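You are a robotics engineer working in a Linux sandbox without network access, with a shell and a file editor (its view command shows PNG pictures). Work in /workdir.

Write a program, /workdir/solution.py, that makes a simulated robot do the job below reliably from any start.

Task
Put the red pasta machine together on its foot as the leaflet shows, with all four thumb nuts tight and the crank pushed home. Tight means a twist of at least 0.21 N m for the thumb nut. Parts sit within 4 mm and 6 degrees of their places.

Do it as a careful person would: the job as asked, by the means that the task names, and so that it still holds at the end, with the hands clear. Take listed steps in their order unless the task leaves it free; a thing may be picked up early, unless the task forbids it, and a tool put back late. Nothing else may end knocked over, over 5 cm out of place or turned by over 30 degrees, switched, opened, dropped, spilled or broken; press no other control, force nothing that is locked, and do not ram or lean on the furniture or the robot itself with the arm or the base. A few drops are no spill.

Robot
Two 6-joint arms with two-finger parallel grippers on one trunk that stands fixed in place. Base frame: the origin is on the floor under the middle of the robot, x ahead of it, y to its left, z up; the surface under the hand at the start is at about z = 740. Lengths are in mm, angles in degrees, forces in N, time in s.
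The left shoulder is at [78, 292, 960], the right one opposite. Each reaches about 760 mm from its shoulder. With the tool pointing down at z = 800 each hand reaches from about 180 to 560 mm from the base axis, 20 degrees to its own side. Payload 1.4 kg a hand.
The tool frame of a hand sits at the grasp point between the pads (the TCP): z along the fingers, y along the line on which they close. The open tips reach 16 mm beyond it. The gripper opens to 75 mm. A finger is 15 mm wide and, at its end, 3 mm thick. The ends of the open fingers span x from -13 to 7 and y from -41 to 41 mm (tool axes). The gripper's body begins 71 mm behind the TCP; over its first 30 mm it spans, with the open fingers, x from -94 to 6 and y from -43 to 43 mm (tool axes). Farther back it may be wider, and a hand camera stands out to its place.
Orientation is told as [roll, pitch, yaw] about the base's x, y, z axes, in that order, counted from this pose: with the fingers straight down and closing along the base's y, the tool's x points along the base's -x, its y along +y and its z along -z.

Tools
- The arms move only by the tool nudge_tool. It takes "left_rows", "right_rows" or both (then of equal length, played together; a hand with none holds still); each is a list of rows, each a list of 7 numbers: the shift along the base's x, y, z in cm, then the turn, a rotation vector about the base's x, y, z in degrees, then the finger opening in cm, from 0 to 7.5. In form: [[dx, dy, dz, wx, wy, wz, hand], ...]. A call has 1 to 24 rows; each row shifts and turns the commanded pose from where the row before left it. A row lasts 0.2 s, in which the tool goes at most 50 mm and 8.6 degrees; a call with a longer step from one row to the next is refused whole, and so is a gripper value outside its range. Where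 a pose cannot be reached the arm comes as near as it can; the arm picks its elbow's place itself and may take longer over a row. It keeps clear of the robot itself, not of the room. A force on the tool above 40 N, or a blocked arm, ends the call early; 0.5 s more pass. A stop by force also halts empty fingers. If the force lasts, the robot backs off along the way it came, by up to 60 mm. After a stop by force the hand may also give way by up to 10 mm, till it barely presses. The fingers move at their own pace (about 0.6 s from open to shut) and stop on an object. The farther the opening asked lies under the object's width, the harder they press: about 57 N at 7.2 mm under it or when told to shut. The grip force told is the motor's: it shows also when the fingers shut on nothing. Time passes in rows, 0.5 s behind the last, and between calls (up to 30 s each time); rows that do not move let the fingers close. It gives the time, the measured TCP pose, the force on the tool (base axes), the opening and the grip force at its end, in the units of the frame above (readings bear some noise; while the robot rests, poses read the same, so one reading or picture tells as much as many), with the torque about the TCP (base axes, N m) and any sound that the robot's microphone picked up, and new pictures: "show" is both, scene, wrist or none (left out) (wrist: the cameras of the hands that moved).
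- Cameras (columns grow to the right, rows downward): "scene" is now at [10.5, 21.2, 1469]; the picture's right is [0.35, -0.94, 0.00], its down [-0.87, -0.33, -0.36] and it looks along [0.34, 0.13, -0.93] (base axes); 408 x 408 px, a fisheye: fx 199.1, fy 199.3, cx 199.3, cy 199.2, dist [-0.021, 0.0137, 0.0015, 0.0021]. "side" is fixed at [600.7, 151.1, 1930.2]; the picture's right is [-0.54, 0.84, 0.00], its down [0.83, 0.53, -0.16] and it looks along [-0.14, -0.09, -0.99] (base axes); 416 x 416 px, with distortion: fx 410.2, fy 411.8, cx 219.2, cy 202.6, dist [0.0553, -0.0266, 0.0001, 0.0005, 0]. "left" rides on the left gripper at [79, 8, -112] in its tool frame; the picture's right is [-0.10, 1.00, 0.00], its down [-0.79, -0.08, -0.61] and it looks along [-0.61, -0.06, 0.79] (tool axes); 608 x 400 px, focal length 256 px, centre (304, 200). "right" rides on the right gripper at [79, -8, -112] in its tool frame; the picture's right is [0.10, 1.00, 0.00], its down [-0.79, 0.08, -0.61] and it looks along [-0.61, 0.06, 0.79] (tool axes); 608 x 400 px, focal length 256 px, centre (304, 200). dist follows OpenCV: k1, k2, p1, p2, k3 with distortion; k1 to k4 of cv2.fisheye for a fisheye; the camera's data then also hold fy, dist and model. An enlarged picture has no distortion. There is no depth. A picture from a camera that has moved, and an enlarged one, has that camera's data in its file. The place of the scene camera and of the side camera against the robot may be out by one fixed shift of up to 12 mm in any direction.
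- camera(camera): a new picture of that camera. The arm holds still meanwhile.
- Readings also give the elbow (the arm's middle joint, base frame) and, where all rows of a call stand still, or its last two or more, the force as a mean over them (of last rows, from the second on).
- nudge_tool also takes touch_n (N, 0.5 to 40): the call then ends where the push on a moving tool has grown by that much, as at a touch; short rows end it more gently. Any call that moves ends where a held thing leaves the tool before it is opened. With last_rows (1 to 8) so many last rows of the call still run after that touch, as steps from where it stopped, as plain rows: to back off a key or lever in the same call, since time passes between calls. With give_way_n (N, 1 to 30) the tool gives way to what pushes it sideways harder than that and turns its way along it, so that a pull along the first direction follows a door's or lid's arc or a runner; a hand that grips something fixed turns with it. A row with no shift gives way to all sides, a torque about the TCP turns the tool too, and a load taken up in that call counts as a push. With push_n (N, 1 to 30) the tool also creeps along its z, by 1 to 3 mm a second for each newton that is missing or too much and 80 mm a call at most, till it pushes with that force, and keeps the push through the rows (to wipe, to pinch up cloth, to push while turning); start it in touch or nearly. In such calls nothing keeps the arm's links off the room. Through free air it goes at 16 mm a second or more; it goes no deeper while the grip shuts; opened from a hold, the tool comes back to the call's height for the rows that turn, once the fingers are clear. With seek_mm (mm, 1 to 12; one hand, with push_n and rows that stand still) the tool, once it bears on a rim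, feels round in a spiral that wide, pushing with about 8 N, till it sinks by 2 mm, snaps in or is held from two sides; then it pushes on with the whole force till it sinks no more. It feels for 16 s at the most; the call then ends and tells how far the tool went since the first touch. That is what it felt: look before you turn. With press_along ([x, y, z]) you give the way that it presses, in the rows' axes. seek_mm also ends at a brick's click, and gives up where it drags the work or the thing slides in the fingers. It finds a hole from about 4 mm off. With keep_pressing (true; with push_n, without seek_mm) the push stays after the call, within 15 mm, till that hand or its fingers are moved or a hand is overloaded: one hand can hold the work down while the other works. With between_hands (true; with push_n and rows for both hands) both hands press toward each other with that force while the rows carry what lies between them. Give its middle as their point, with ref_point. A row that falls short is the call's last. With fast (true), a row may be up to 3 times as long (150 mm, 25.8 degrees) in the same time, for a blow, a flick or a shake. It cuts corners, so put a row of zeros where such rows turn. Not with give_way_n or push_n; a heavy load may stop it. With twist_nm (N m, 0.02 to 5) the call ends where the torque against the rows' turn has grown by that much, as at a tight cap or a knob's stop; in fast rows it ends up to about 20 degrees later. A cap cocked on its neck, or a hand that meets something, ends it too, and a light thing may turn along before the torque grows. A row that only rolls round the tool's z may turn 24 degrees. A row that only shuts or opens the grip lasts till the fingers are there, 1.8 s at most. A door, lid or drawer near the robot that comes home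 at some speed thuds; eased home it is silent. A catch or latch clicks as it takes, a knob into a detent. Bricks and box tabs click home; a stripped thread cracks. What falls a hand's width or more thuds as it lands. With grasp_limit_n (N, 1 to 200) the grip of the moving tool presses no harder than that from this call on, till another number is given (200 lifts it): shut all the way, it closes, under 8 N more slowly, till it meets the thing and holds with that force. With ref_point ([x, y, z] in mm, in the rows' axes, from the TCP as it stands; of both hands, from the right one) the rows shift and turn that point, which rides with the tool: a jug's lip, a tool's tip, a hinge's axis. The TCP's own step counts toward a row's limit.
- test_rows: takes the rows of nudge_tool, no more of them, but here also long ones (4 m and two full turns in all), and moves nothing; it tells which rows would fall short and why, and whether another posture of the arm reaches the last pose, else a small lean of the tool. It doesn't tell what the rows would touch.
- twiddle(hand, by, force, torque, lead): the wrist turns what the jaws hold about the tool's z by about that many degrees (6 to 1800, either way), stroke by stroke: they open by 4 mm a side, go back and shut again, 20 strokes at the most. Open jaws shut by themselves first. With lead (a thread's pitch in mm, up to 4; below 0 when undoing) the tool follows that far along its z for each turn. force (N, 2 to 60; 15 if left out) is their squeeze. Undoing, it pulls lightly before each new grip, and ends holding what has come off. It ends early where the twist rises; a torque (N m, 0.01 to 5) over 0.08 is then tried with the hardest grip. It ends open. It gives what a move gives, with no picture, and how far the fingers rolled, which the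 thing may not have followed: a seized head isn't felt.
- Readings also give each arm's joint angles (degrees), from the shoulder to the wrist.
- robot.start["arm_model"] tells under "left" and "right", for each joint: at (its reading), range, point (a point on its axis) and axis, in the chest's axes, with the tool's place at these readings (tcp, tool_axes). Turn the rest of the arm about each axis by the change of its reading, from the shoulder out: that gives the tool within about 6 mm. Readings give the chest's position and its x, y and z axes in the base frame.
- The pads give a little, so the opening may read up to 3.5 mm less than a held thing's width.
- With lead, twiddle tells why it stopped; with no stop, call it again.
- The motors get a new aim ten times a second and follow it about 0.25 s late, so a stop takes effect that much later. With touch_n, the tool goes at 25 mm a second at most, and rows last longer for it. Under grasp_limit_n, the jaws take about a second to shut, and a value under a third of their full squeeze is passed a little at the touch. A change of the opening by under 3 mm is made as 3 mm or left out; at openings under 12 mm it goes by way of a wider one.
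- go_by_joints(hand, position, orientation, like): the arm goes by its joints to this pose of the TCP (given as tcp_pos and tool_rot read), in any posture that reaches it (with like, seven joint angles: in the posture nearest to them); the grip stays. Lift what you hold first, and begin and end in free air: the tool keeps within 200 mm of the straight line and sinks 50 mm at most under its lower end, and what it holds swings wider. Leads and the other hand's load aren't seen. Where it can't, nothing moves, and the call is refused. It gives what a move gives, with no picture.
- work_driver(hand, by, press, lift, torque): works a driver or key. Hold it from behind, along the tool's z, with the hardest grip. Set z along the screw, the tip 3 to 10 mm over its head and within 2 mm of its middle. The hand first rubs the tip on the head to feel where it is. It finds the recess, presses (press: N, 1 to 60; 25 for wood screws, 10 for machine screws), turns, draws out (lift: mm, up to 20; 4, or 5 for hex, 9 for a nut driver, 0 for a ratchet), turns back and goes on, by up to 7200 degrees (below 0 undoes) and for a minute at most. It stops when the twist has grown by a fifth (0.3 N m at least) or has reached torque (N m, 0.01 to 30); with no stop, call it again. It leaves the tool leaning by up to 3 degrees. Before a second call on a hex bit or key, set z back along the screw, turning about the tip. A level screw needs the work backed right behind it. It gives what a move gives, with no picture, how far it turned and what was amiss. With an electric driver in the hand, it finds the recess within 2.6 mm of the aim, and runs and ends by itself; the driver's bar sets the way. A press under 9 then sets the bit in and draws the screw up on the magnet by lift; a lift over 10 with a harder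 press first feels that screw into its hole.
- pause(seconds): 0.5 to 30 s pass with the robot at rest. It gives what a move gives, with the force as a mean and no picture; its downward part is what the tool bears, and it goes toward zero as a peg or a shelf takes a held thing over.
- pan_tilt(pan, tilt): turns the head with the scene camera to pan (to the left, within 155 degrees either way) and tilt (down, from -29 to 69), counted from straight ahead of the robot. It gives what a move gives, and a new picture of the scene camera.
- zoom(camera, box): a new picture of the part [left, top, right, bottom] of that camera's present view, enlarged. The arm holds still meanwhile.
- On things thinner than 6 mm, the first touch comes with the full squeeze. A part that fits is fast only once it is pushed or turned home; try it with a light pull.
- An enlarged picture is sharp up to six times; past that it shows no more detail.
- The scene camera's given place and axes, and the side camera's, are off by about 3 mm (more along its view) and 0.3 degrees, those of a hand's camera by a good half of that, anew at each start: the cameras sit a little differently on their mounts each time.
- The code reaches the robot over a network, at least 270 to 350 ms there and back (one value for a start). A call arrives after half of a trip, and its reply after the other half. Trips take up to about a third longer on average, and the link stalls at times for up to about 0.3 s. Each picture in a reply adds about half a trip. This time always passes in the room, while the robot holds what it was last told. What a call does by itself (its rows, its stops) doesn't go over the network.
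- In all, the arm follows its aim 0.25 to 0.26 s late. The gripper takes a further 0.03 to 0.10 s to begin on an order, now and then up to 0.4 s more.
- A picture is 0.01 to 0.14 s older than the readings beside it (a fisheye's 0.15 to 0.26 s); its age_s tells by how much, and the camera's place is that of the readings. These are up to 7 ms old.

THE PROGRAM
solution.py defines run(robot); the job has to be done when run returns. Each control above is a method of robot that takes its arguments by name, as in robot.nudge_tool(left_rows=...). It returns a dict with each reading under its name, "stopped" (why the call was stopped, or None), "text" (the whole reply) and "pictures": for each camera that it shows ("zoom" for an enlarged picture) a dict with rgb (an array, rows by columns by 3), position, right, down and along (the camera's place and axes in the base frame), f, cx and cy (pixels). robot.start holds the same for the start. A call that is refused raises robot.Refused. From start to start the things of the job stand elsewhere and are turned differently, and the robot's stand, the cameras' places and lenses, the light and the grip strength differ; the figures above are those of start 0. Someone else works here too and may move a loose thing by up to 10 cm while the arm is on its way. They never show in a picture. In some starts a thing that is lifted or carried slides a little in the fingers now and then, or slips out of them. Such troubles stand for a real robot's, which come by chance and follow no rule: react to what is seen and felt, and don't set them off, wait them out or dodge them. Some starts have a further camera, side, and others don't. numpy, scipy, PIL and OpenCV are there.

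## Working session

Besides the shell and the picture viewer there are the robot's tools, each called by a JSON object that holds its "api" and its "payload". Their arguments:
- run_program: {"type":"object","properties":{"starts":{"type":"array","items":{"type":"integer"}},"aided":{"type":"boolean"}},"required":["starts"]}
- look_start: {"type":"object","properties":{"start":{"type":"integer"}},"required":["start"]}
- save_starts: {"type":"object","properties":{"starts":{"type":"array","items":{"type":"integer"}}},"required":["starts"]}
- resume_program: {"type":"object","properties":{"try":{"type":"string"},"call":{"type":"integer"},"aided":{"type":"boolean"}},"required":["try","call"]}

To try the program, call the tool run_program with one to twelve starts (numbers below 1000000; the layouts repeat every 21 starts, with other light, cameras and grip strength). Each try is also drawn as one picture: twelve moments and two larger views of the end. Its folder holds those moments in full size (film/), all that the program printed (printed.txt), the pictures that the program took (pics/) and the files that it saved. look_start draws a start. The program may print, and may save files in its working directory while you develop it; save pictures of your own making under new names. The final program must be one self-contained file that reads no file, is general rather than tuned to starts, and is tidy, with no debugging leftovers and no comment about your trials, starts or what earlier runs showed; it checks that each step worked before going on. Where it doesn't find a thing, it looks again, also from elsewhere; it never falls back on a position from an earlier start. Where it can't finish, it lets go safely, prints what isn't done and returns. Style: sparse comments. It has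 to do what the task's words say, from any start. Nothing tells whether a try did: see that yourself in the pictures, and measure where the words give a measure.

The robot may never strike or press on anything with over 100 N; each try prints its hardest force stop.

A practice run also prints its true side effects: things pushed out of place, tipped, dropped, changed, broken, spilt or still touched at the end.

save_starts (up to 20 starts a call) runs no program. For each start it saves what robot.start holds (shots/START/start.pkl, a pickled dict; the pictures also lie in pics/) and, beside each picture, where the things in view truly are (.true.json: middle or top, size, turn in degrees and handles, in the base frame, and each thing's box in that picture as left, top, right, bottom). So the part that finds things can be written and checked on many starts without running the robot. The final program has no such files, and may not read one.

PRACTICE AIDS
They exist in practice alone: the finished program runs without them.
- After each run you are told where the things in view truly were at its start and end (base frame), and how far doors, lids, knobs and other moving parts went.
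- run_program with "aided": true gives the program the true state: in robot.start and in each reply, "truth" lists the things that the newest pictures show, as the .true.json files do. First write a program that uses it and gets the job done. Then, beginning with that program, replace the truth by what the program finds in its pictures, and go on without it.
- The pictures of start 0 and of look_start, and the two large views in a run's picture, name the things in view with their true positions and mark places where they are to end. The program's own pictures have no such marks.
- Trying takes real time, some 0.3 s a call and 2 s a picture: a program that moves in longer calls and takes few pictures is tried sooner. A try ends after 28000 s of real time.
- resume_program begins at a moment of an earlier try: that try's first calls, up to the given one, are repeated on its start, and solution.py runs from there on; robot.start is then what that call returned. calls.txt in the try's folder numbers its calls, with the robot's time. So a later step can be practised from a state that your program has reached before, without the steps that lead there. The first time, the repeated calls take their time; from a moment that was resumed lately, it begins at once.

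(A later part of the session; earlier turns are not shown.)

```bash
cd /workdir && cat src/h_eyes.py src/j_job.py dev.py x1.py
```

```text
# ---------------------------------------------------------------- looking

class Eyes:
    """Takes pictures and reads from them where the arms, the machine and the parts are."""

    def __init__(self, robot, bench):
        self.robot, self.bench, self.head_shift = robot, bench, np.eye(4)

    def overview(self):
        """The whole table through the head camera, enlarged piece by piece."""
        whole = self.robot.pan_tilt(pan=0, tilt=55)['pictures']['scene']
        pixels = to_pixels(whole, [(x, y, TABLE_Z) for x in (215, 500, 870) for y in (-700, 0, 700)])
        low, high, tile = pixels.min(0), pixels.max(0), whole['rgb'].shape[1] / 5
        xs, ys = (np.linspace(a, b - tile, int(np.ceil((b - a) / (0.9 * tile) - 0.1))) for a, b in zip(low, high))
        tiles = [self.robot.zoom(camera='scene', box=[*map(float, (x, y, x + tile, y + tile))])['pictures']['zoom']
                 for x in xs for y in ys]
        return View(stitched(whole, tiles), picture_place(whole))

    def survey(self):
        view = self.overview()
        told = view.place
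        self.bench.survey(view)
        self.head_shift = view.place @ inv(told)

    def look(self, arm, points=None, margin=12.0):
        """A picture from a hand's camera, enlarged to the points if there are any."""
        size = arm.lens.size
        low, high = np.zeros(2), size
        if points is not None:
            arm.lens.place = arm.camera()
            pixels, margin = arm.lens.pixels(points), margin * arm.lens.scale(points.mean(0))
            low, high = (pixels.min(0) - margin).clip(0, size), (pixels.max(0) + margin).clip(0, size)
        span = size * np.clip(((high - low) / size).max(), 0.2, 1)
        low = ((low + high - span) / 2).clip(0, size - span)
        picture = self.robot.zoom(camera=arm.name, box=[*map(float, low), *map(float, low + span)])['pictures']['zoom']
        arm.note_picture(picture)
        return View(picture, arm.camera())

    def machine(self):
        return [self.bench.foot.body()] + [t.body() for t in self.bench.things if t.fitted]

    def loose(self, arm):
        return [t.body() for t in self.bench.things if not t.fitted] + arm.gripper()

    def anchor(self, arm, view):
        """Sets the arm's error right by the machine in a picture; tells whether that worked."""
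        bodies, screens, start = self.machine(), self.loose(arm), np.eye(4)
        shape, place = bodies[0]
        centre = apply(place, shape.middle)
        doubt = 4 * arm.doubt(centre) + spread(EYE, 1, 1, 1, 0.3, 0.3, 0.3)
        off = np.sqrt(np.trace(doubt[:3, :3])) / 2
        if off > 6:
            view.classify().hide(arm.gripper())
            start = view.locate(shape, place, 4 * off, (-24, -12, 0, 12, 24), (-8, -4, 0, 4, 8)) @ inv(place)
            screens = arm.gripper()
        first = int(np.clip(2.5 * off * view.scale(centre), 7, 16))
        fit = view.fit(bodies, doubt, screens, start, (first,) * (1 + (off > 6)) + (first * 2 // 3, 5, 4))
        if fit.quality < 0.72:
            others = [view.fit(bodies, doubt, screens, shifted(fit.motion, s * step), (14, 9, 5, 4))
                      for step in (view.place[:3, :3] * (4, 4, 7)).T for s in BOTH]
            fit = max([fit] + others, key=lambda f: f.quality + 0.04 * (f is fit))
        self.note(view, 'anchor', fit, bodies, screens)  # DEBUG
        if fit.quality < 0.4 or fit.count < 150:
            return False
        arm.learn(lambda error: arm.camera(error=error), inv(fit.motion) @ view.place, centre, fit.information)
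        view.place = inv(fit.motion) @ view.place
        return True

    def gauge_fingers(self, arm, view):
        """Learns how the camera sits on the hand from the fingers in its picture."""
        place_of = lambda error: nudged(arm.mount, error[9:15])
        view.place, fingers = place_of(arm.error), arm.gripper(np.eye(4))[:2]
        fit = view.fit(fingers, spread(EYE, 2.5, 2.5, 2.5, 0.25, 0.25, 0.25), reaches=(16, 12, 8, 5, 4))
        self.note(view, 'fingers', fit, fingers, [])  # DEBUG
        if fit.quality > 0.3:
            arm.learn(place_of, inv(fit.motion) @ view.place, fit.centre, fit.information, (0.6, 0.5))

    def level(self, arm, view, thing, fit):
        """A part that lies flat on the table tells how high and how upright the camera is."""
        flat = self.bench.rested(thing.shape, levelled(thing), thing.middle())
        off = offset(flat, thing.place)
        if norm(off[3:]) < 4 and abs(off[2]) < 14 and not self.bench.near_rack(thing.shape, thing.place):
            planar = fit.information[:, [0, 1, 5]]
            information = fit.information - planar @ np.linalg.solve(planar[[0, 1, 5]] + 1e-4 * EYE, planar.T)
            seen = flat @ inv(thing.place) @ view.place
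            arm.learn(lambda error: arm.camera(error=error), seen, thing.middle(), information, (1.2, 0.8))
            thing.place, view.place = arm.camera() @ inv(view.place) @ thing.place, arm.camera()

    def spot(self, arm, thing, doubt):
        """Finds a loose part afresh within some mm of where it was; tells whether it is there."""
        view = self.look(arm, apply(thing.place, thing.shape.corners), 12 + 2 * doubt)
        screens = self.bench.bodies([thing]) + arm.gripper()
        self.bench.prepare(view, screens)
        starts = [thing.place]
        for reach, step in ((4.5, 0), (2, 1), (1.5, 0.6), (1, 0.3))[:4 if doubt > 3 else 2]:
            steps = np.unique([-step * doubt, 0, step * doubt])
            starts.append(view.locate(thing.shape, starts[-1], reach * doubt, steps, steps))
        seen = max((self.bench.settle(view, thing.kind, start, screens, doubt) for start in starts), key=lambda s: s.score)
        self.note_sighting(view, thing, [seen], screens)  # DEBUG
        if seen.good:
            thing.place = seen.place
            if doubt > 3:
                self.level(arm, view, thing, seen.fit)
                if thing.kind in FRAMES:
                    self.bench.tell_frames_apart(view, [thing], arm.gripper())
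        return seen.good

    def gauge_load(self, arm, view, slip=1.0):
        """Measures how the part sits in the hand; tells whether it was seen there."""
        thing, tool = arm.held, view.place @ inv(arm.camera()) @ arm.tool()
        screens, pinch = arm.gripper(tool) + self.bench.bodies([thing]), apply(tool, PINCH)
        first = int(np.clip(3 * slip * view.scale(pinch), 6, 18))

        def fitted(slide, turn):
            place = nudged(tool @ arm.in_hand, np.r_[tool[:3, :3] @ slide, turn * tool[:3, 1]], pinch)
            reach = lever(apply(place, thing.shape.middle) - pinch)
            doubt = reach @ spread(tool, 2.5 * slip, 1.2, 2.5 * slip, 1.5, 4 * slip, 1.5) @ reach.T
            fit = view.fit([(thing.shape, place)], doubt, screens, reaches=(first, first * 2 // 3, 5, 4))
            return fit, fit.motion @ place

        fit, place = fitted((0, 0, 0), 0)
        if fit.quality < 0.66:
            others = [fitted((0, 0, 0), s * a) for a in (5, 10, 16, 24, 33, 45, 60) for s in BOTH]
            others += [fitted((x, 0, z), 0) for x in (-8, -4, 0, 4, 8) for z in (-4, 0, 4, 8)]
            other = max(others, key=lambda o: o[0].quality * (o[0].count > 0.6 * fit.count))
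            fit, place = other if other[0].quality > max(0.5, fit.quality + 0.1) else (fit, place)
        self.note(view, 'load', Fit(place @ inv(tool @ arm.in_hand), apply(tool @ arm.in_hand, thing.shape.middle), 0, fit.quality, fit.count), [(thing.shape, tool @ arm.in_hand)], screens)  # DEBUG
        if fit.quality < 0.4:
            return False
        arm.in_hand = inv(arm.tool()) @ place
        arm.carry()
        return True

    def check_seat(self, arm, thing, seat):
        """Looks at a part that has been let go; tells whether it sits as it should."""
        thing.place, thing.fitted = seat, True
        view = self.look(arm, apply(seat, thing.shape.corners), 40)
        self.anchor(arm, view)
        screens = self.bench.bodies([thing]) + arm.gripper()
        fit = view.fit([thing.body()], spread(EYE, 1, 1, 1.5, 1, 1, 1), screens, reaches=(10, 7, 4))
        self.note(view, 'seat', fit, [thing.body()], screens)  # DEBUG
        thing.fitted = fit.quality > 0.45 and norm(fit.twist[:3]) < 3.5 and norm(fit.twist[3:]) < 4
        if not thing.fitted:
            thing.place = fit.motion @ seat
        return thing.fitted

    def gauge_nut(self, arm, nut):
        """Measures how high a nut stands on its stud."""
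        view = self.look(arm, apply(nut.place, nut.shape.corners), 28)
        self.anchor(arm, view)
        screens = self.bench.bodies([nut]) + arm.gripper()
        fits = [view.fit([nut.body()], spread(EYE, 0.6, 0.6, 2.5, 0.7, 0.7, 10), screens, shifted(np.eye(4), z * UP), (8, 5, 4))
                for z in (0, -1.5)]
        fit = max(fits, key=lambda f: f.quality)
        self.note(view, 'nut', fit, [nut.body()], screens)  # DEBUG
        if fit.quality < 0.33:
            raise Lost(nut)
        nut.place = shifted(nut.place, fit.twist[2] * UP)

    def gauge_crank(self, arm, crank, seat):
        """Measures how far the crank stands out and how it hangs."""
        view = self.look(arm, apply(seat, crank.shape.corners), 40)
        self.anchor(arm, view)
        screens = self.bench.bodies([crank]) + arm.gripper()
        places = [seat @ pose(rx(out / 2) @ ry(a), (0, -out, 0)) for a in range(-24, 25, 6) for out in (0, 5, 10)]
        fits = [view.fit([(crank.shape, p)], spread(seat, 2, 2.5, 0.6, 1.5, 4, 1), screens, reaches=(10, 6, 4)) for p in places]
        fit, place = max(zip(fits, places), key=lambda r: (r[0].quality - 0.45) * r[0].count)
        self.note(view, 'crank', fit, [(crank.shape, place)], screens)  # DEBUG
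        if fit.quality < 0.55:
            raise Lost(crank)
        crank.place = fit.motion @ place
        log('   crank', offset(inv(seat) @ crank.place, np.eye(4)), true_of('crank', crank.middle()))  # DEBUG
        return offset(inv(seat) @ crank.place, np.eye(4))

    def review(self, view, screens, sway=0.0):
        """Forgets the loose parts that a picture doesn't show where they were, and looks for the missing ones."""
        bench = self.bench
        for thing in [t for t in bench.things if not t.fitted]:
            others = bench.bodies([thing]) + screens
            if view.inside(view.pixels(thing.middle()), 20):
                bench.prepare(view, others)
                seen = bench.settle(view, thing.kind, thing.place, others, 3)
                if seen.shown > 0.5 and not seen.good:
                    log('   forgot', thing.kind, thing.middle(), seen.agreement, seen.quality)  # DEBUG
                    bench.things.remove(thing)
        for fallen in (False, True):
            if bench.missing():
                found = bench.discover(view, screens, sway, fallen)
                log('   found', [(t.kind, t.middle()) for t in found], 'missing', bench.missing())  # DEBUG
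        overlay(view, 'review', [(bench.bodies(), (255, 255, 0))], screens)  # DEBUG

    def look_over(self):
        view = self.overview()
        fit = view.fit(self.machine(), spread(EYE, 10, 10, 10, 0.4, 0.4, 0.4), reaches=(6, 4, 4),
                       start=inv(self.head_shift))
        view.place = inv(fit.motion) @ view.place
        self.review(view, [])


# ---------------------------------------------------------------- the job

class Job:
    def __init__(self, robot):
        self.bench, self.arms = Bench(), [Arm(robot, name) for name in SIDES]
        self.eyes, self.planner = Eyes(robot, self.bench), Planner(self.bench, self.arms)
        self.hands = Hands(self.arms, self.bench, self.eyes, self.planner)
        self.to_do, self.placed = [slot for step in STEPS for slot in step], None

    def begin(self):
        for arm in self.arms:
            lifted = np.r_[0.7 * arm.q[0], PARK[1:]]
            arm.follow(arm.sweep(arm.q, lifted) + arm.sweep(lifted, ALOFT))
            arm.parked = True
        self.eyes.survey()

    def mount(self, kind, seat):
        """One go at bringing a part of this kind to its seat or nearer to it."""
        goals = goals_for(kind, seat)
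        plans = [(self.planner.plan(t, goals), t) for t in self.bench.things if t.kind == kind and not t.fitted]
        plans = [plan for plan in plans if plan[0]]
        if not plans:
            raise Trouble(f'no {kind} can be reached')
        move, thing = min(plans, key=lambda plan: plan[0].cost + 6 * (not plan[0].target.final))
        arm = move.arm
        log('== %s %s from' % (kind, arm.name), thing.middle(), 'to', move.target.place[:3, 3], 'cost %.1f final %d rough %d gap %d' % (move.cost, move.target.final, move.rough, move.gap), 'lean', lean(thing.place @ move.grip), lean(move.target.place @ move.grip), 'pinch', apply(move.grip, PINCH), move.grip[:3, 1])  # DEBUG
        self.hands.pick(thing, move)
        target = self.planner.best_target(arm, goals) if move.target.final else None
        if not target:
            spots = [move.target] * (not move.target.final) or self.planner.waystations(thing, goals)
            spot = spots and self.planner.best_target(arm, spots)
            return self.hands.set_down(arm, spot) if spot else self.hands.put_back(arm)
        log('   goal', offset(target.place, seat), 'lean', lean(target.place @ inv(arm.in_hand)))  # DEBUG
        thing.failures.append((arm, move.grip))
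        self.hands.insert(arm, target)
        thing.fitted, self.placed, thing.failures = True, thing, []
        if kind == 'crank':
            self.hands.swing_down(arm, seat)
        self.hands.let_go(arm, self.hands.release_opening(arm))
        if kind not in ('nut', 'crank') and not self.eyes.check_seat(arm, thing, target.seat):
            self.placed = None
            raise Trouble(f'the {kind} does not sit right')

    def step(self, kind, at, yaw):
        """One go at a step of the leaflet; tells whether it is done."""
        seat = self.bench.foot.place @ pose(rz(yaw), at)
        if not self.placed:
            self.mount(kind, seat)
            if self.placed and kind in ('nut', 'crank'): self.checkpoint()  # DEBUG
        if not self.placed:
            return False
        if kind == 'nut':
            self.hands.screw_down(self.placed, seat)
        if kind == 'crank':
            self.hands.push_home(self.placed, seat)
        self.placed = None
        return True

    def search(self):
        for arm in self.arms:
            if np.abs(arm.q - ALOFT).max() > 12:
                self.hands.travel(arm, ALOFT)
        self.eyes.look_over()

    def recover(self, trouble):
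        """Brings the hands back to being empty and in free air."""
        for arm in self.arms:
            thing = arm.held
            if thing and thing.fitted:
                self.hands.let_go(arm, arm.width + 16)
            elif thing and (isinstance(trouble, Slipped) or arm.width < 1):
                self.bench.things.remove(thing)
                self.hands.let_go(arm, max(arm.opening, 30))
            elif thing:
                self.hands.put_back(arm)
        if isinstance(trouble, Lost):
            self.bench.things.remove(trouble.thing)
            self.placed = None

    def work(self):
        trouble = None
        for _ in range(120):
            if not self.to_do:
                break
            try:
                if trouble:
                    self.recover(trouble)
                trouble = None
                self.checkpoint()  # DEBUG
                if self.bench.missing():
                    self.search()
                if self.step(*self.to_do[0]):
                    self.to_do.pop(0)
            except Trouble as error:
                trouble = error
                log('TROUBLE', error)  # DEBUG
                self.troubles = getattr(self, 'troubles', 0) + 1  # DEBUG
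                if self.troubles > SETUP.get('troubles', 4): raise  # DEBUG


# ---- development harness (not part of the final program)
import os, pickle, time, traceback, json
np.set_printoptions(precision=2, suppress=True, linewidth=220)
LOG = open('log.txt', 'w')
CLOCK = {'t': 0.0, 'n': 0, 'pic': 0}
def log(*a): print('%4d %5.0f' % (CLOCK['n'], CLOCK['t']), *a, file=LOG, flush=True)
def lean(T): return round(angle(T[:3, 2], -UP))
class Done(Exception): pass
class Counted:
    def __init__(self, robot): self._r, self.start, self.Refused = robot, robot.start, robot.Refused
    def __getattr__(self, name):
        def call(**k):
            try: r = getattr(self._r, name)(**k)
            except self.Refused as e: log('REFUSED', name, e); raise
            if CLOCK['t'] - CLOCK.setdefault('t0', CLOCK['t']) > SETUP.get('secs', 1e9): raise Done()
            CLOCK['n'] += 1; CLOCK['t'] = r.get('time_s', CLOCK['t'])
            odd = [l for l in r['text'].split('\n') if l.split(':')[0] not in KEYS and 'joints allow' not in l and 'mean force' not in l and 'truth' not in l] if name != 'zoom' else []
            if r.get('stopped') or (odd and name not in ('pan_tilt',)): log('  TEXT', r.get('stopped'), odd)
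            if r.get('truth'):
                CLOCK['truth'] = r['truth']['things'] if isinstance(r['truth'], dict) else r['truth']
                with open('truth.pk', 'ab') as f: pickle.dump((CLOCK['n'], CLOCK['truth']), f)
            return r
        return call
KEYS = {h + '_' + k for h in SIDES for k in ('tcp_pos', 'tool_rot', 'contact_force', 'wrist_torque', 'gripper_width', 'grip_force', 'joint angles', 'elbow')} | {'time_s', 'chest position', 'chest axes', 'head pan, tilt', ''}
def overlay(view, tag, sets, screens):
    os.makedirs('n', exist_ok=True); im = view.rgb[:, :, ::-1].copy()
    for bodies, col in sets:
        for p in view.edges(bodies, screens)[1]: cv2.circle(im, tuple((p * 8).astype(int)), 6, col, -1, cv2.LINE_AA, 3)
    CLOCK['pic'] += 1; cv2.putText(im, '%d %s' % (CLOCK['n'], tag), (3, 14), 0, 0.5, (0, 255, 255), 1); cv2.imwrite('n/%04d_%s.jpg' % (CLOCK['n'], tag), im)
def dump(view, tag, **k):
    os.makedirs('n', exist_ok=True)
    save('n/%04d_%s.pk' % (CLOCK['n'], tag), dict(jpg=cv2.imencode('.png', view.rgb)[1] if False else None, f=view.f, centre=view.centre, place=view.place, **k))
def note(self, view, tag, fit, bodies, screens):
    log('    ', tag, fit.twist, 'q %.2f n %d' % (fit.quality, fit.count))
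    overlay(view, tag, [([(s, fit.motion @ p) for s, p in bodies], (255, 255, 0))], screens)
    dump(view, tag, bodies=bodies, screens=screens, motion=fit.motion)
def note_sighting(self, view, thing, seen, screens):
    log('     spot', [(offset(s.place, thing.place), 'agree %.2f q %.2f shown %.2f' % (s.agreement, s.quality, s.shown)) for s in seen[:1]])
    overlay(view, 'spot', [([(thing.shape, s.place)], (255, 255, 0)) for s in seen[:1]] or [([thing.body()], (0, 0, 255))], screens)
    dump(view, 'spot', bodies=[thing.body()], screens=screens, motion=seen[0].place @ inv(thing.place) if seen else np.eye(4))
Eyes.note, Eyes.note_sighting = note, note_sighting
_send = Arm.send
def send(self, aims, *a, **k):
    q0 = self.q
    try: return _send(self, aims, *a, **k)
    finally:
        import inspect; fr = inspect.currentframe().f_back
        with open('moves.pk', 'ab') as f: pickle.dump(dict(n=CLOCK['n'], side=self.side, q0=q0, aims=np.array(aims), q=self.q, by=fr.f_code.co_name, free=fr.f_locals.get('free'), held=self.held.kind if self.held else None, in_hand=self.in_hand, force=self.force, error=self.error, torque=getattr(self, 'torque', None)), f)
Arm.send = send
def named():
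    d = {('shape', k): v for k, v in SHAPES.items()}; d.update({('finger', k): v for k, v in FINGERS.items()}); d['rail', 0] = RAIL
    d.update({('class', k): v for k, v in globals().items() if isinstance(v, type) and v.__module__ == Job.__module__}); return d
def save(path, what):
    ids = {id(v): k for k, v in named().items()}
    class P(pickle.Pickler):
        def persistent_id(s, o): return ('robot', 0) if isinstance(o, Counted) else ('none', 0) if isinstance(o, Sighting) else ('dict', 0) if isinstance(o, dict) and any(isinstance(v, Grasps) for v in o.values()) else ids.get(id(o))
    with open(path, 'wb') as f: P(f).dump(what)
def restore(path, robot=None):
    d = named(); d['robot', 0] = robot; d['none', 0] = None; d['dict', 0] = {}
    class U(pickle.Unpickler):
        def persistent_load(s, k): return d[k]
    return U(open(path, 'rb')).load()
def checkpoint(self):
    save('ck_%04d.pk' % CLOCK['n'], self); log('CHECKPOINT', len(self.to_do)); print(CLOCK['n'], CLOCK['t'], file=open('cks.txt', 'a'))
    if len(self.to_do) <= SETUP.get('until', -1): raise Done()
Job.checkpoint = checkpoint
START = int(os.getcwd().split('start')[-1].split('_')[0])
def slots(*kinds): return [s for step in STEPS for s in step if s[0] in kinds]
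SETUP = json.load(open('/workdir/setup.json')) if os.path.exists('/workdir/setup.json') else {}
def run(robot):
    robot = Counted(robot); t0 = time.time()
    try:
        if robot.start['time_s'] > 0:
            import glob
            found = [l.split() + [f] for f in sorted(glob.glob('/workdir/runs/*_start%d/cks.txt' % START)) for l in open(f)]
            n, t, f = min(found[::-1], key=lambda c: abs(float(c[1]) - robot.start['time_s']))
            CLOCK['n'] = int(n); CLOCK['t'] = robot.start['time_s']; log('from', f, n, t)
            job = restore(f.replace('cks.txt', 'ck_%04d.pk' % int(n)), robot); job.__dict__.setdefault('placed', None); job.troubles = 0
            for a in job.arms: log('resumed', a.name, solve(a.side, a.read_tool(robot.start)) - a.q)
        else:
            job = Job(robot); job.begin()
        (globals()[SETUP['call_fn']] if SETUP.get('call_fn') else Job.work)(job)
    except Done: log('DONE')
    except Exception: log(traceback.format_exc()); print(traceback.format_exc().split('\n')[-2][:100])
    try: job.checkpoint()
    except Exception: pass
    print('left', len(job.to_do), 'calls', CLOCK['n'], 'sim', round(CLOCK['t']), 'real', round(time.time() - t0))
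def true_of(name, near):
    ts = [t for t in CLOCK.get('truth') or [] if name in t['name']] if isinstance(CLOCK.get('truth'), list) else []
    t = min(ts, key=lambda t: norm(np.array(t['centre']) - near), default=None)
    return t and {k: t[k] for k in ('centre', 'yaw', 'tilt') if k in t}
def nut_tests(self, arm, nut, seat):
    if START % 21 not in (4, 20) or CLOCK.get('nut_tested'): return
    CLOCK['nut_tested'] = 1; q0 = arm.tool()
    for over in (0, 1.5, 3, 4.5):
        goal = arm.joints(nudged(q0, np.r_[0, 0, 0, -over * UP], seat[:3, 3]))
        arm.send([arm.rest_aim(goal)] * 5); log('   over', over, 'moved', offset(arm.tool(), q0), arm.torque, arm.force)
    arm.send([arm.rest_aim(arm.q)] * 2)
def crank_tests(self, arm, crank, seat):
    self.eyes.gauge_crank(arm, crank, seat); t0 = arm.tool(); q = arm.q
    arm.send([arm.rest_aim(q, np.r_[-3 * seat[:3, 1], 0, 0, 0], PINCH)] * 6); log('   pull', offset(arm.tool(), t0), arm.force)
    self.eyes.gauge_crank(arm, crank, seat)
    arm.send([arm.rest_aim(q, np.r_[4 * seat[:3, 1], 0, 0, 0], PINCH)] * 6 + [arm.rest_aim(q)] * 2)
Hands.nut_tests, Hands.crank_tests = nut_tests, crank_tests
```

```bash
cd /workdir && cat src/i_hands.py
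```

```text
# ---------------------------------------------------------------- handling

WEIGHTS = {'dial frame': 3.0, 'crank frame': 3.0, 'chute': 1.0, 'scraper': 0.1, 'bearing': 0.2, 'roller': 1.2,
           'yoke': 0.5, 'nut': 0.1, 'hopper': 0.5, 'crank': 0.5}
NUT_OPENING, NUT_PITCH, PUSH = 46.0, 1.0, 32.0


class Hands:
    """Fetches parts, carries them and sets them down or in."""

    def __init__(self, arms, bench, eyes, planner):
        self.arms, self.bench, self.eyes, self.planner = arms, bench, eyes, planner
        self.gauged = set()

    def travel(self, arm, goal, opening=None):
        if slack(goal) < 0:
            raise Trouble('out of reach')
        for other in self.arms:
            if other is not arm and not other.parked:
                arm.parked = True
                self.travel(other, PARK)
        opening = arm.opening if opening is None else opening
        path = [arm.q]
        for corner in self.planner.route(arm, goal, opening):
            path += arm.sweep(path[-1], corner, 30 if arm.held else 42)
            path[-1:] = [(path[-2] + 3 * corner) / 4, corner]
        arm.follow(path[1:], opening)
        arm.parked = goal is PARK or goal is ALOFT
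        arm.pulse_leads = {way: lead / 2 for way, lead in arm.pulse_leads.items()}
        log('  travel', arm.name, len(path), 'rows; miss', arm.q - goal, arm.tool()[:3, 3] - arm.tool(goal)[:3, 3], 'bias', arm.bias)  # DEBUG

    def gauge(self, arm):
        """Learns an arm's errors from pictures of its fingers and of the foot."""
        if arm in self.gauged:
            return
        s, middle = arm.side, self.bench.foot.place[:3, 3]
        for k, (at, lean, yaw) in enumerate((((-115, 120, 192), 10, 10), ((-85, 90, 182), 25, -70), ((-65, 60, 192), 30, 60))):
            tool = pose(rz(-35 * s) @ ry(-lean) @ rz(yaw * s) @ DOWN, middle + np.array(at) * (1, s, 1))
            self.travel(arm, arm.joints(tool), 75)
            if k == 0:
                self.eyes.gauge_fingers(arm, self.eyes.look(arm, apply(arm.tool(), [(0, -42, 16), (0, 42, 16), (0, 0, -30)]), 8))
            self.eyes.anchor(arm, self.eyes.look(arm))
        self.gauged.add(arm)

    def pick(self, thing, move):
        """Pinches a part as planned and lifts it."""
        arm, opening = move.arm, np.clip(move.width + 2 * move.gap, 12, 75)
        self.gauge(arm)
        tool = thing.place @ move.grip
        self.travel(arm, arm.joints(shifted(tool, HOVER * way_out(tool))), opening)
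        kind, was = thing.kind, thing.place
        if not self.eyes.spot(arm, thing, 5):
            raise Lost(thing)
        if thing.kind != kind or norm(offset(thing.place, was)[3:]) > 25:
            raise Trouble(f'the {kind} is not as it seemed')
        tool = thing.place @ move.grip
        arm.follow(arm.line(shifted(tool, 14 * way_out(tool)), 10))
        self.eyes.spot(arm, thing, 2)
        tool = thing.place @ move.grip
        grazing = (apply(tool, LOWEST)[:, 2] - self.bench.floor(apply(tool, LOWEST))).min() < 3
        for height, tolerance in ((14, (4, 0.4 * move.gap, 5, 3, 4, 3)), (2 * grazing, (1.8, 0.4 * move.gap, 1.5, 3, 4, 3))):
            goal = shifted(tool, height * way_out(tool))
            if height < 14:
                arm.follow(arm.line(goal, 8), free=not grazing)
            arm.trim(goal, apply(goal, PINCH), np.kron(np.eye(2), goal[:3, :3].T) / np.c_[list(tolerance)], 2)
            log('   at', height, 'miss in tool', np.kron(np.eye(2), goal[:3, :3].T) @ offset(arm.tool(), goal))  # DEBUG
        if grazing:
            arm.press(arm.line(shifted(tool, -1.5 * UP))[-1:] * 2, [np.zeros(6)] * 2, PINCH)
            log('   grazed at', offset(arm.tool(), tool))  # DEBUG
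        arm.grip(0)
        log('   width', arm.width, 'of', move.width)  # DEBUG
        if not move.rough and not -5 < arm.width - move.width < 3:
            thing.failures.append((arm, move.grip))
            self.let_go(arm, opening)
            raise Trouble(f'missed the {thing.kind}')
        grip = inv(thing.place) @ arm.tool()
        slid = move.grip[:3, 1] @ (apply(move.grip, PINCH) - apply(grip, PINCH))
        squared = rot(np.degrees(np.cross(grip[:3, 1], move.grip[:3, 1])))
        grip = nudged(grip, np.r_[slid * move.grip[:3, 1], rotvec(squared)], apply(grip, PINCH))
        arm.held, arm.in_hand, arm.weight = thing, inv(grip), WEIGHTS[thing.kind]
        arm.follow(arm.line(shifted(arm.tool(), HOVER * way_out(arm.tool())), 12))
        if not self.eyes.gauge_load(arm, self.eyes.look(arm, apply(thing.place, thing.shape.corners), 12), 1.5):
            raise Trouble(f'the {thing.kind} is not seen in the hand')

    def let_go(self, arm, opening, height=HOVER):
        """Opens the hand and draws it back."""
        arm.held, arm.weight = None, 0.0
        arm.grip(opening)
        tool = arm.tool()
        paths = [arm.joints(np.array([shifted(tool, far * way) for far in np.linspace(0, height, 6)[1:]]))
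                 for way in (way_out(tool), unit(way_out(tool) - tool[:3, 2]), -tool[:3, 2])]
        paths = [path for path in paths if slack(path).min() > min(2, slack(arm.q) - 0.5)]
        arm.follow(paths[0] if paths else arm.sweep(arm.q, arm.q - (0, height / 8, 0, 0, 0, 0), 10))

    def release_opening(self, arm):
        """How wide the fingers have room to open."""
        for gap in (9, 6, 4):
            width = np.clip(arm.width + 2 * gap + 2, 12, 75)
            tips = finger_centres(arm.tool()[None], np.array([width]))
            if self.planner.clearance(tips, np.tile(FINGER_BALLS[:, 3], 2), [arm.held], 3, False)[0] > 1:
                break
        return width

    def holding(self, arm, place):
        return place @ inv(arm.in_hand)

    def set_down(self, arm, target):
        thing = arm.held
        self.travel(arm, arm.joints(self.holding(arm, shifted(target.place, target.entry * UP))))
        self.eyes.gauge_load(arm, self.eyes.look(arm, apply(thing.place, thing.shape.corners), 12))
        self.stir(arm, target, -5, 0.5, np.zeros(7))
        for _ in range(3):
            depth = self.depth(arm, target)
            if depth > -2.5:
                break
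            self.stir(arm, target, depth - 7, 0.5, np.zeros(3))
        log('   set down at', offset(thing.place, target.place))  # DEBUG
        if self.depth(arm, target) > 15:
            raise Trouble(f'the {thing.kind} does not reach the table')
        self.let_go(arm, self.release_opening(arm))
        thing.place = self.bench.rested(thing.shape, levelled(thing), thing.middle())
        thing.moves += 1

    def put_back(self, arm):
        """Draws the part in the hand out of wherever it is, and sets it down on a free spot."""
        thing = arm.held
        if self.planner.clearance(apply(thing.place, thing.shape.at)[None], 0, [thing], table=False)[0] < 4:
            top = self.bench.foot.place[2, 3] + STUD_TOP + 15 - apply(thing.place, thing.shape.corners)[:, 2].min()
            arm.follow(arm.line(shifted(arm.tool(), np.clip(top, 10, 125) * UP), 8), free=False)
        for leeway, count in ((1, 140), (3, 2000)):
            spots = self.planner.spots(thing, [nearest_rest(thing), RESTS[thing.kind][0]], count)
            spot = spots and self.planner.best_target(arm, spots, leeway)
            if spot:
                return self.set_down(arm, spot)
        raise Trouble(f'there is no place to set the {thing.kind} down')

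    def watch(self, arm, target, margin):
        """Sets the arm's error and the part's place in the hand right, by a picture of the part and its seat."""
        thing = arm.held
        gate = shifted(target.place, (target.entry - 18) * target.way)
        view = self.eyes.look(arm, np.vstack([apply(p, thing.shape.corners) for p in (thing.place, gate)]), margin)
        anchored = self.eyes.anchor(arm, view)
        if not self.eyes.gauge_load(arm, view):
            raise Trouble(f'the {thing.kind} is not seen in the hand')
        return anchored

    def aim(self, arm, target, gate):
        """Lines the part up so that the shoulder alone can take it to the gate."""
        weights = np.diag(1 / np.array(GATES[arm.held.kind][1]))
        for look in range(3):
            self.watch(arm, target, 22)
            for pulses in range(3):
                step, miss = arm.correction(self.holding(arm, gate), gate[:3, 3], weights, later=[1])
                step[1] = 0 if 0.2 < step[1] < 1.3 else step[1] - 0.6
                log('    aim', offset(arm.held.place, gate), 'miss %.1f' % miss)  # DEBUG
                if miss < 1 + 0.2 * look and not step[1] or not step.any():
                    break
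                arm.pulse(step)
            if pulses < 2:
                break

    def depth(self, arm, target):
        """How far the part still is from its target."""
        return (arm.held.place[:3, 3] - target.place[:3, 3]) @ target.way

    def stir(self, arm, target, depth, push, sways, oval=(1, 1)):
        """Presses the part toward a depth, while a sideways force of the given sizes goes round an oval."""
        places = [shifted(target.place, d * target.way) for d in np.linspace(self.depth(arm, target), depth, len(sways) + 1)[1:]]
        if sways[-1] > 1.5:
            places = places[-1:] * len(places)
        first = self.bench.foot.place[:3, 0]
        axes, phases = np.array([first, np.cross(target.way, first)]), np.arange(len(sways)) * np.pi / 4
        forces = np.c_[np.cos(phases), np.sin(phases)] * oval * np.c_[sways] @ axes - push * target.way
        self.force_through(arm, places, np.c_[forces, 0 * forces])

    def force_through(self, arm, places, wrenches):
        path = arm.joints(self.holding(arm, np.array(places)))
        if slack(path).min() < -1:
            raise Trouble('out of reach')
        arm.press(path, wrenches, arm.in_hand[:3, 3])

    def sink(self, arm, target):
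        """Lowers the part to its target, feeling round wherever it sticks; tells whether it has got there."""
        narrows, ovals = map(np.array, zip(*GATES[arm.held.kind][0].items()))
        narrows = narrows - norm(target.place[:3, 3] - target.seat[:3, 3])
        stuck = 0
        while stuck < 3:
            depth = self.depth(arm, target)
            if depth < 1.2 or stuck and depth < min(4, narrows[narrows > 0].min() - 2):
                return True
            if stuck:
                stop, oval = depth - 3.5, ovals[np.argmin(np.abs(narrows - depth))]
                self.stir(arm, target, stop, 1.8, np.linspace(0.4, 1.6, 22) + 0.8 * stuck, oval)
            else:
                stop = max(*(narrows[narrows < depth + 2] - 4), depth - 28, -2.5)
                self.stir(arm, target, stop, 2.2, np.full(int((depth - stop) / 5) + 7, 1.0))
            log('   sink', stuck, 'at', offset(arm.held.place, target.place), 'stop %.1f' % stop, arm.force)  # DEBUG
            stuck = 0 if self.depth(arm, target) < stop + 1.8 else stuck + 1
        return False

    def approaches(self, arm, target):
        """The lead-ins that the arm has reach and room for, best first."""
        gate, rated = shifted(target.place, (target.entry - 14) * target.way), []
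        for first, stages in lead_ins(arm.held.kind):
            tools = self.holding(arm, gate @ np.array([first] + [stage[0] for stage in stages]))
            q, cost = self.planner.strain(arm, tools, 10 * UP, 25, 1)
            if np.isfinite(cost).all():
                room = self.planner.arm_clearance(arm, q, [arm.width], [arm.held], 4).min()
                outward = gate[:3, :3] @ stages[0][1][:3] @ unit((gate[:3, 3] - self.bench.foot.place[:3, 3]) * X)
                rated.append((cost.max() - 2 * room - 3 * outward * (arm.held.kind == 'bearing'), first, stages))
        return [(first, stages) for _, first, stages in sorted(rated, key=lambda r: r[0])[:2]] or [(np.eye(4), [])]

    def lead_in(self, arm, gate, first, stages):
        down = np.r_[-1.5 * UP, 0, 0, 0]
        places, wrenches = [gate @ shifted(first, -z * UP) for z in (-1, 1, 2.5, 2.5)], [down] * 4
        for place, wrench, rows in stages:
            start, before, step = places[-1], wrenches[-1], offset(gate @ place, places[-1])
            wrench = down + np.kron(np.eye(2), gate[:3, :3]) @ wrench
            for share in np.linspace(0, 1, rows + 1)[1:]:
                places.append(nudged(start, share * step))
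                wrenches.append(before + share * (wrench - before))
        self.force_through(arm, places, wrenches)
        log('   led in to', offset(arm.held.place, gate))  # DEBUG

    def insert(self, arm, target):
        """Takes the part in the hand through its gate and down to its seat."""
        gate, ways = shifted(target.place, (target.entry - 14) * target.way), self.approaches(arm, target)
        self.travel(arm, arm.joints(self.holding(arm, shifted(gate @ ways[0][0], 14 * target.way))))
        self.watch(arm, target, 200)
        for attempt in range(5):
            first, stages = ways[attempt // 2 % len(ways)]
            arm.follow(arm.line(self.holding(arm, shifted(gate @ first, 5 * target.way)), 6), free=not attempt)
            self.aim(arm, target, gate @ first)
            if arm.held.kind in ROUND:
                target.adopt(arm.held.place, ROUND[arm.held.kind])
                gate = shifted(target.place, (target.entry - 14) * target.way)
            if stages:
                self.lead_in(arm, gate, first, stages)
            if self.start_nut(arm, target) if target.turned else self.sink(arm, target):
                return
            self.watch(arm, target, 22)
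            log('   stuck at', offset(arm.held.place, target.place))  # DEBUG
            if self.depth(arm, target) < 2.5:
                return
        raise Trouble(f'the {arm.held.kind} does not go in')

    def start_nut(self, arm, target):
        """Feels the nut onto its stud and gives it a first turn; tells whether it is on."""
        for sways in (np.full(8, 0.8), np.linspace(1, 3, 22)):
            self.stir(arm, target, 5.5, 1.5, sways)
            self.watch(arm, target, 22)
            log('   nut at', offset(arm.held.place, target.place), true_of('nut', target.place[:3, 3]))  # DEBUG
            if self.depth(arm, target) < 8.8 and norm(offset(arm.held.place, target.place)[:2]) < 2.2:
                break
        else:
            return False
        start = shifted(target.place, (self.depth(arm, target) - 2) * UP)
        places = np.array([start @ pose(rz(-a)) for a in range(8, 180, 8)])
        q, cost = self.planner.strain(arm, self.holding(arm, places), 20 * UP, 36, 6)
        free = np.isfinite(cost)
        free[free] = self.planner.arm_clearance(arm, q[free], [arm.width + 14], [arm.held], 6) > -1
        count = int(np.cumprod(free).sum())
        log('   first stroke', count * 8)  # DEBUG
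        if count:
            self.force_through(arm, places[:count], [np.r_[-1.8 * UP, 0, 0, 0]] * count)
        return True

    def regrip(self, arm, nut, tool):
        """Finds a nut on its stud from between the open fingers, and centres them on it at a pose told in its frame."""
        self.eyes.gauge_nut(arm, nut)
        goal = nut.place @ tool
        arm.trim(goal, apply(goal, PINCH), np.kron(np.eye(2), goal[:3, :3].T) / np.c_[[2, 3, 2, 4, 5, 20]], 2)

    def tighten(self, arm, path):
        """A slow stroke with a firm grip; tells whether the twist has stopped it."""
        arm.grip(0, 30)
        if abs(arm.width - 26.5) > 3.5:
            raise Trouble('missed the nut')
        fine = [q for a, b in zip(path, path[1:]) for q in np.linspace(a, b, 3)[1:]]
        aims = [arm.rest_aim(q) + way * arm.band(q) for q, way in zip(fine, arm.leads(fine, arm.LEAST_STEP))]
        q0 = arm.tool()  # DEBUG
        tight = arm.send(aims, twist_nm=0.3)
        log('   tighten', tight, 'turned', offset(arm.tool(), q0), arm.torque, arm.force, arm.heard.split('stopped')[-1][:150] if tight else '')  # DEBUG
        return tight

    def screw_down(self, nut, seat):
        """Runs a nut down its stud with a light grip that slips at the end, then tightens it with a firm one."""
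        nut.place = shifted(seat, (nut.place[2, 3] - seat[2, 3]) * UP)
        arm, tools = self.planner.stroke(nut)
        log('== screw', arm.name, 'lean', lean(tools[0]), 'range', 6 * (len(tools) - 1))  # DEBUG
        self.gauge(arm)
        self.travel(arm, arm.joints(shifted(tools[0], 24 * way_out(tools[0]))), NUT_OPENING)
        tools, lead, fall = inv(nut.place) @ tools, np.zeros(6), NUT_PITCH * (len(tools) - 1) / 60
        self.eyes.gauge_nut(arm, nut)
        arm.follow(arm.line(nut.place @ tools[0], 8))
        try:
            heights = []
            while len(heights) < 14 / fall:
                if len(heights) % 2 == 0 or heights[-1] < 1.5:
                    self.regrip(arm, nut, tools[0])
                heights.append(nut.place[2, 3] - seat[2, 3])
                path = arm.joints(nut.place @ tools)
                log('   height %.2f' % heights[-1], true_of('nut', seat[:3, 3]))  # DEBUG
                if heights[-1] > 1.2 or heights[-1] > 0.4 and np.sum(np.array(heights) < 1.2) * fall < 1.2:
                    arm.stride(path[3::3], 0, grasp_limit_n=12)
                    log('   stroke lag', offset(arm.tool(), arm.tool(path[3::3][-1])), 'width', arm.width, arm.torque)  # DEBUG
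                elif self.tighten(arm, path):
                    self.nut_tests(arm, nut, seat)  # DEBUG
                    return
                arm.stride(path[::3][-2::-1], NUT_OPENING, lead)
                lead = np.clip(lead + 0.6 * (path[0] - arm.q), -2, 2)
                nut.place = shifted(nut.place, -min(fall, max(heights[-1], 0)) * UP)
            raise Trouble('the nut does not get tight')
        finally:
            self.let_go(arm, NUT_OPENING, 30)

    def swing_down(self, arm, seat):
        """Lets the crank down along its arc, the handle turning in a light grip."""
        start, tool = offset(inv(seat) @ arm.held.place, np.eye(4))[4], arm.tool()
        handles = np.array([apply(seat @ pose(ry(a)), HANDLE) for a in np.linspace(start, 0, 19)])
        q, cost = self.planner.strain(arm, raised(np.array([tool] * 19), handles - handles[0] + 1.5 * seat[:3, 1]), 20 * UP, 30, 2)
        free = np.isfinite(cost)
        free[free] = self.planner.arm_clearance(arm, q[free], [arm.width + 10], [arm.held], 6) > -1
        count = int(np.cumprod(free).sum())
        log('   swing down from', start, 'steps', count)  # DEBUG
        if count > 1:
            arm.grip(0, 3)
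            arm.follow(q[1:count], free=False)

    def push_home(self, crank, seat):
        """Takes the crank by its hub, turns it to hang straight down and presses it in."""
        way, crank.place = seat[:3, 1], seat
        arm, grip = self.planner.pushing_grip(crank, seat)
        log('== push', arm.name, (seat @ grip)[:3, 2], arm.joints(seat @ grip))  # DEBUG
        self.gauge(arm)
        tool = shifted(seat @ grip, -8 * way)
        self.travel(arm, arm.joints(shifted(tool, 35 * way_out(tool))), 42)
        try:
            for height in (14, 0):
                off = self.eyes.gauge_crank(arm, crank, seat)
                tool = seat @ pose(ry(off[4]), (0, min(off[1], 0), 0)) @ grip
                goal = shifted(tool, height * way_out(tool))
                arm.follow(arm.line(goal, 8))
            self.eyes.gauge_crank(arm, crank, seat)
            arm.trim(goal, apply(goal, PINCH), np.kron(np.eye(2), goal[:3, :3].T) / np.c_[[1.5, 3, 1.5, 3, 4, 3]])
            arm.grip(0)
            log('   width', arm.width)  # DEBUG
            if abs(arm.width - 19) > 3:
                raise Trouble('missed the crank')
            for _ in range(3):
                off = self.eyes.gauge_crank(arm, crank, seat)
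                goal = nudged(arm.tool(), np.r_[(0.5 - off[1]) * way, -off[4] * way], seat[:3, 3])
                arm.follow(arm.line(goal, 3), free=False)
                if abs(off[4]) < 2 and off[1] > -3:
                    break
            ramp = PUSH * np.r_[np.linspace(0, 1, 11), np.ones(5), np.linspace(1, 0, 8)]
            arm.press([arm.joints(goal)] * len(ramp), np.outer(ramp, np.r_[way, 0, 0, 0]), apply(inv(goal), seat[:3, 3]))
            log('   pushed', offset(arm.tool(), goal), arm.force)  # DEBUG
            self.crank_tests(arm, crank, seat)  # DEBUG
        finally:
            self.let_go(arm, 42, 35)
        off = self.eyes.gauge_crank(arm, crank, seat)
        if off[1] < -3 or abs(off[4]) > 4:
            crank.failures.append((arm, grip))
            raise Trouble('the crank is not home')


class Lost(Trouble):
    """A part is not where it was."""

    def __init__(self, thing):
        super().__init__(f'the {thing.kind} is gone')
        self.thing = thing
```

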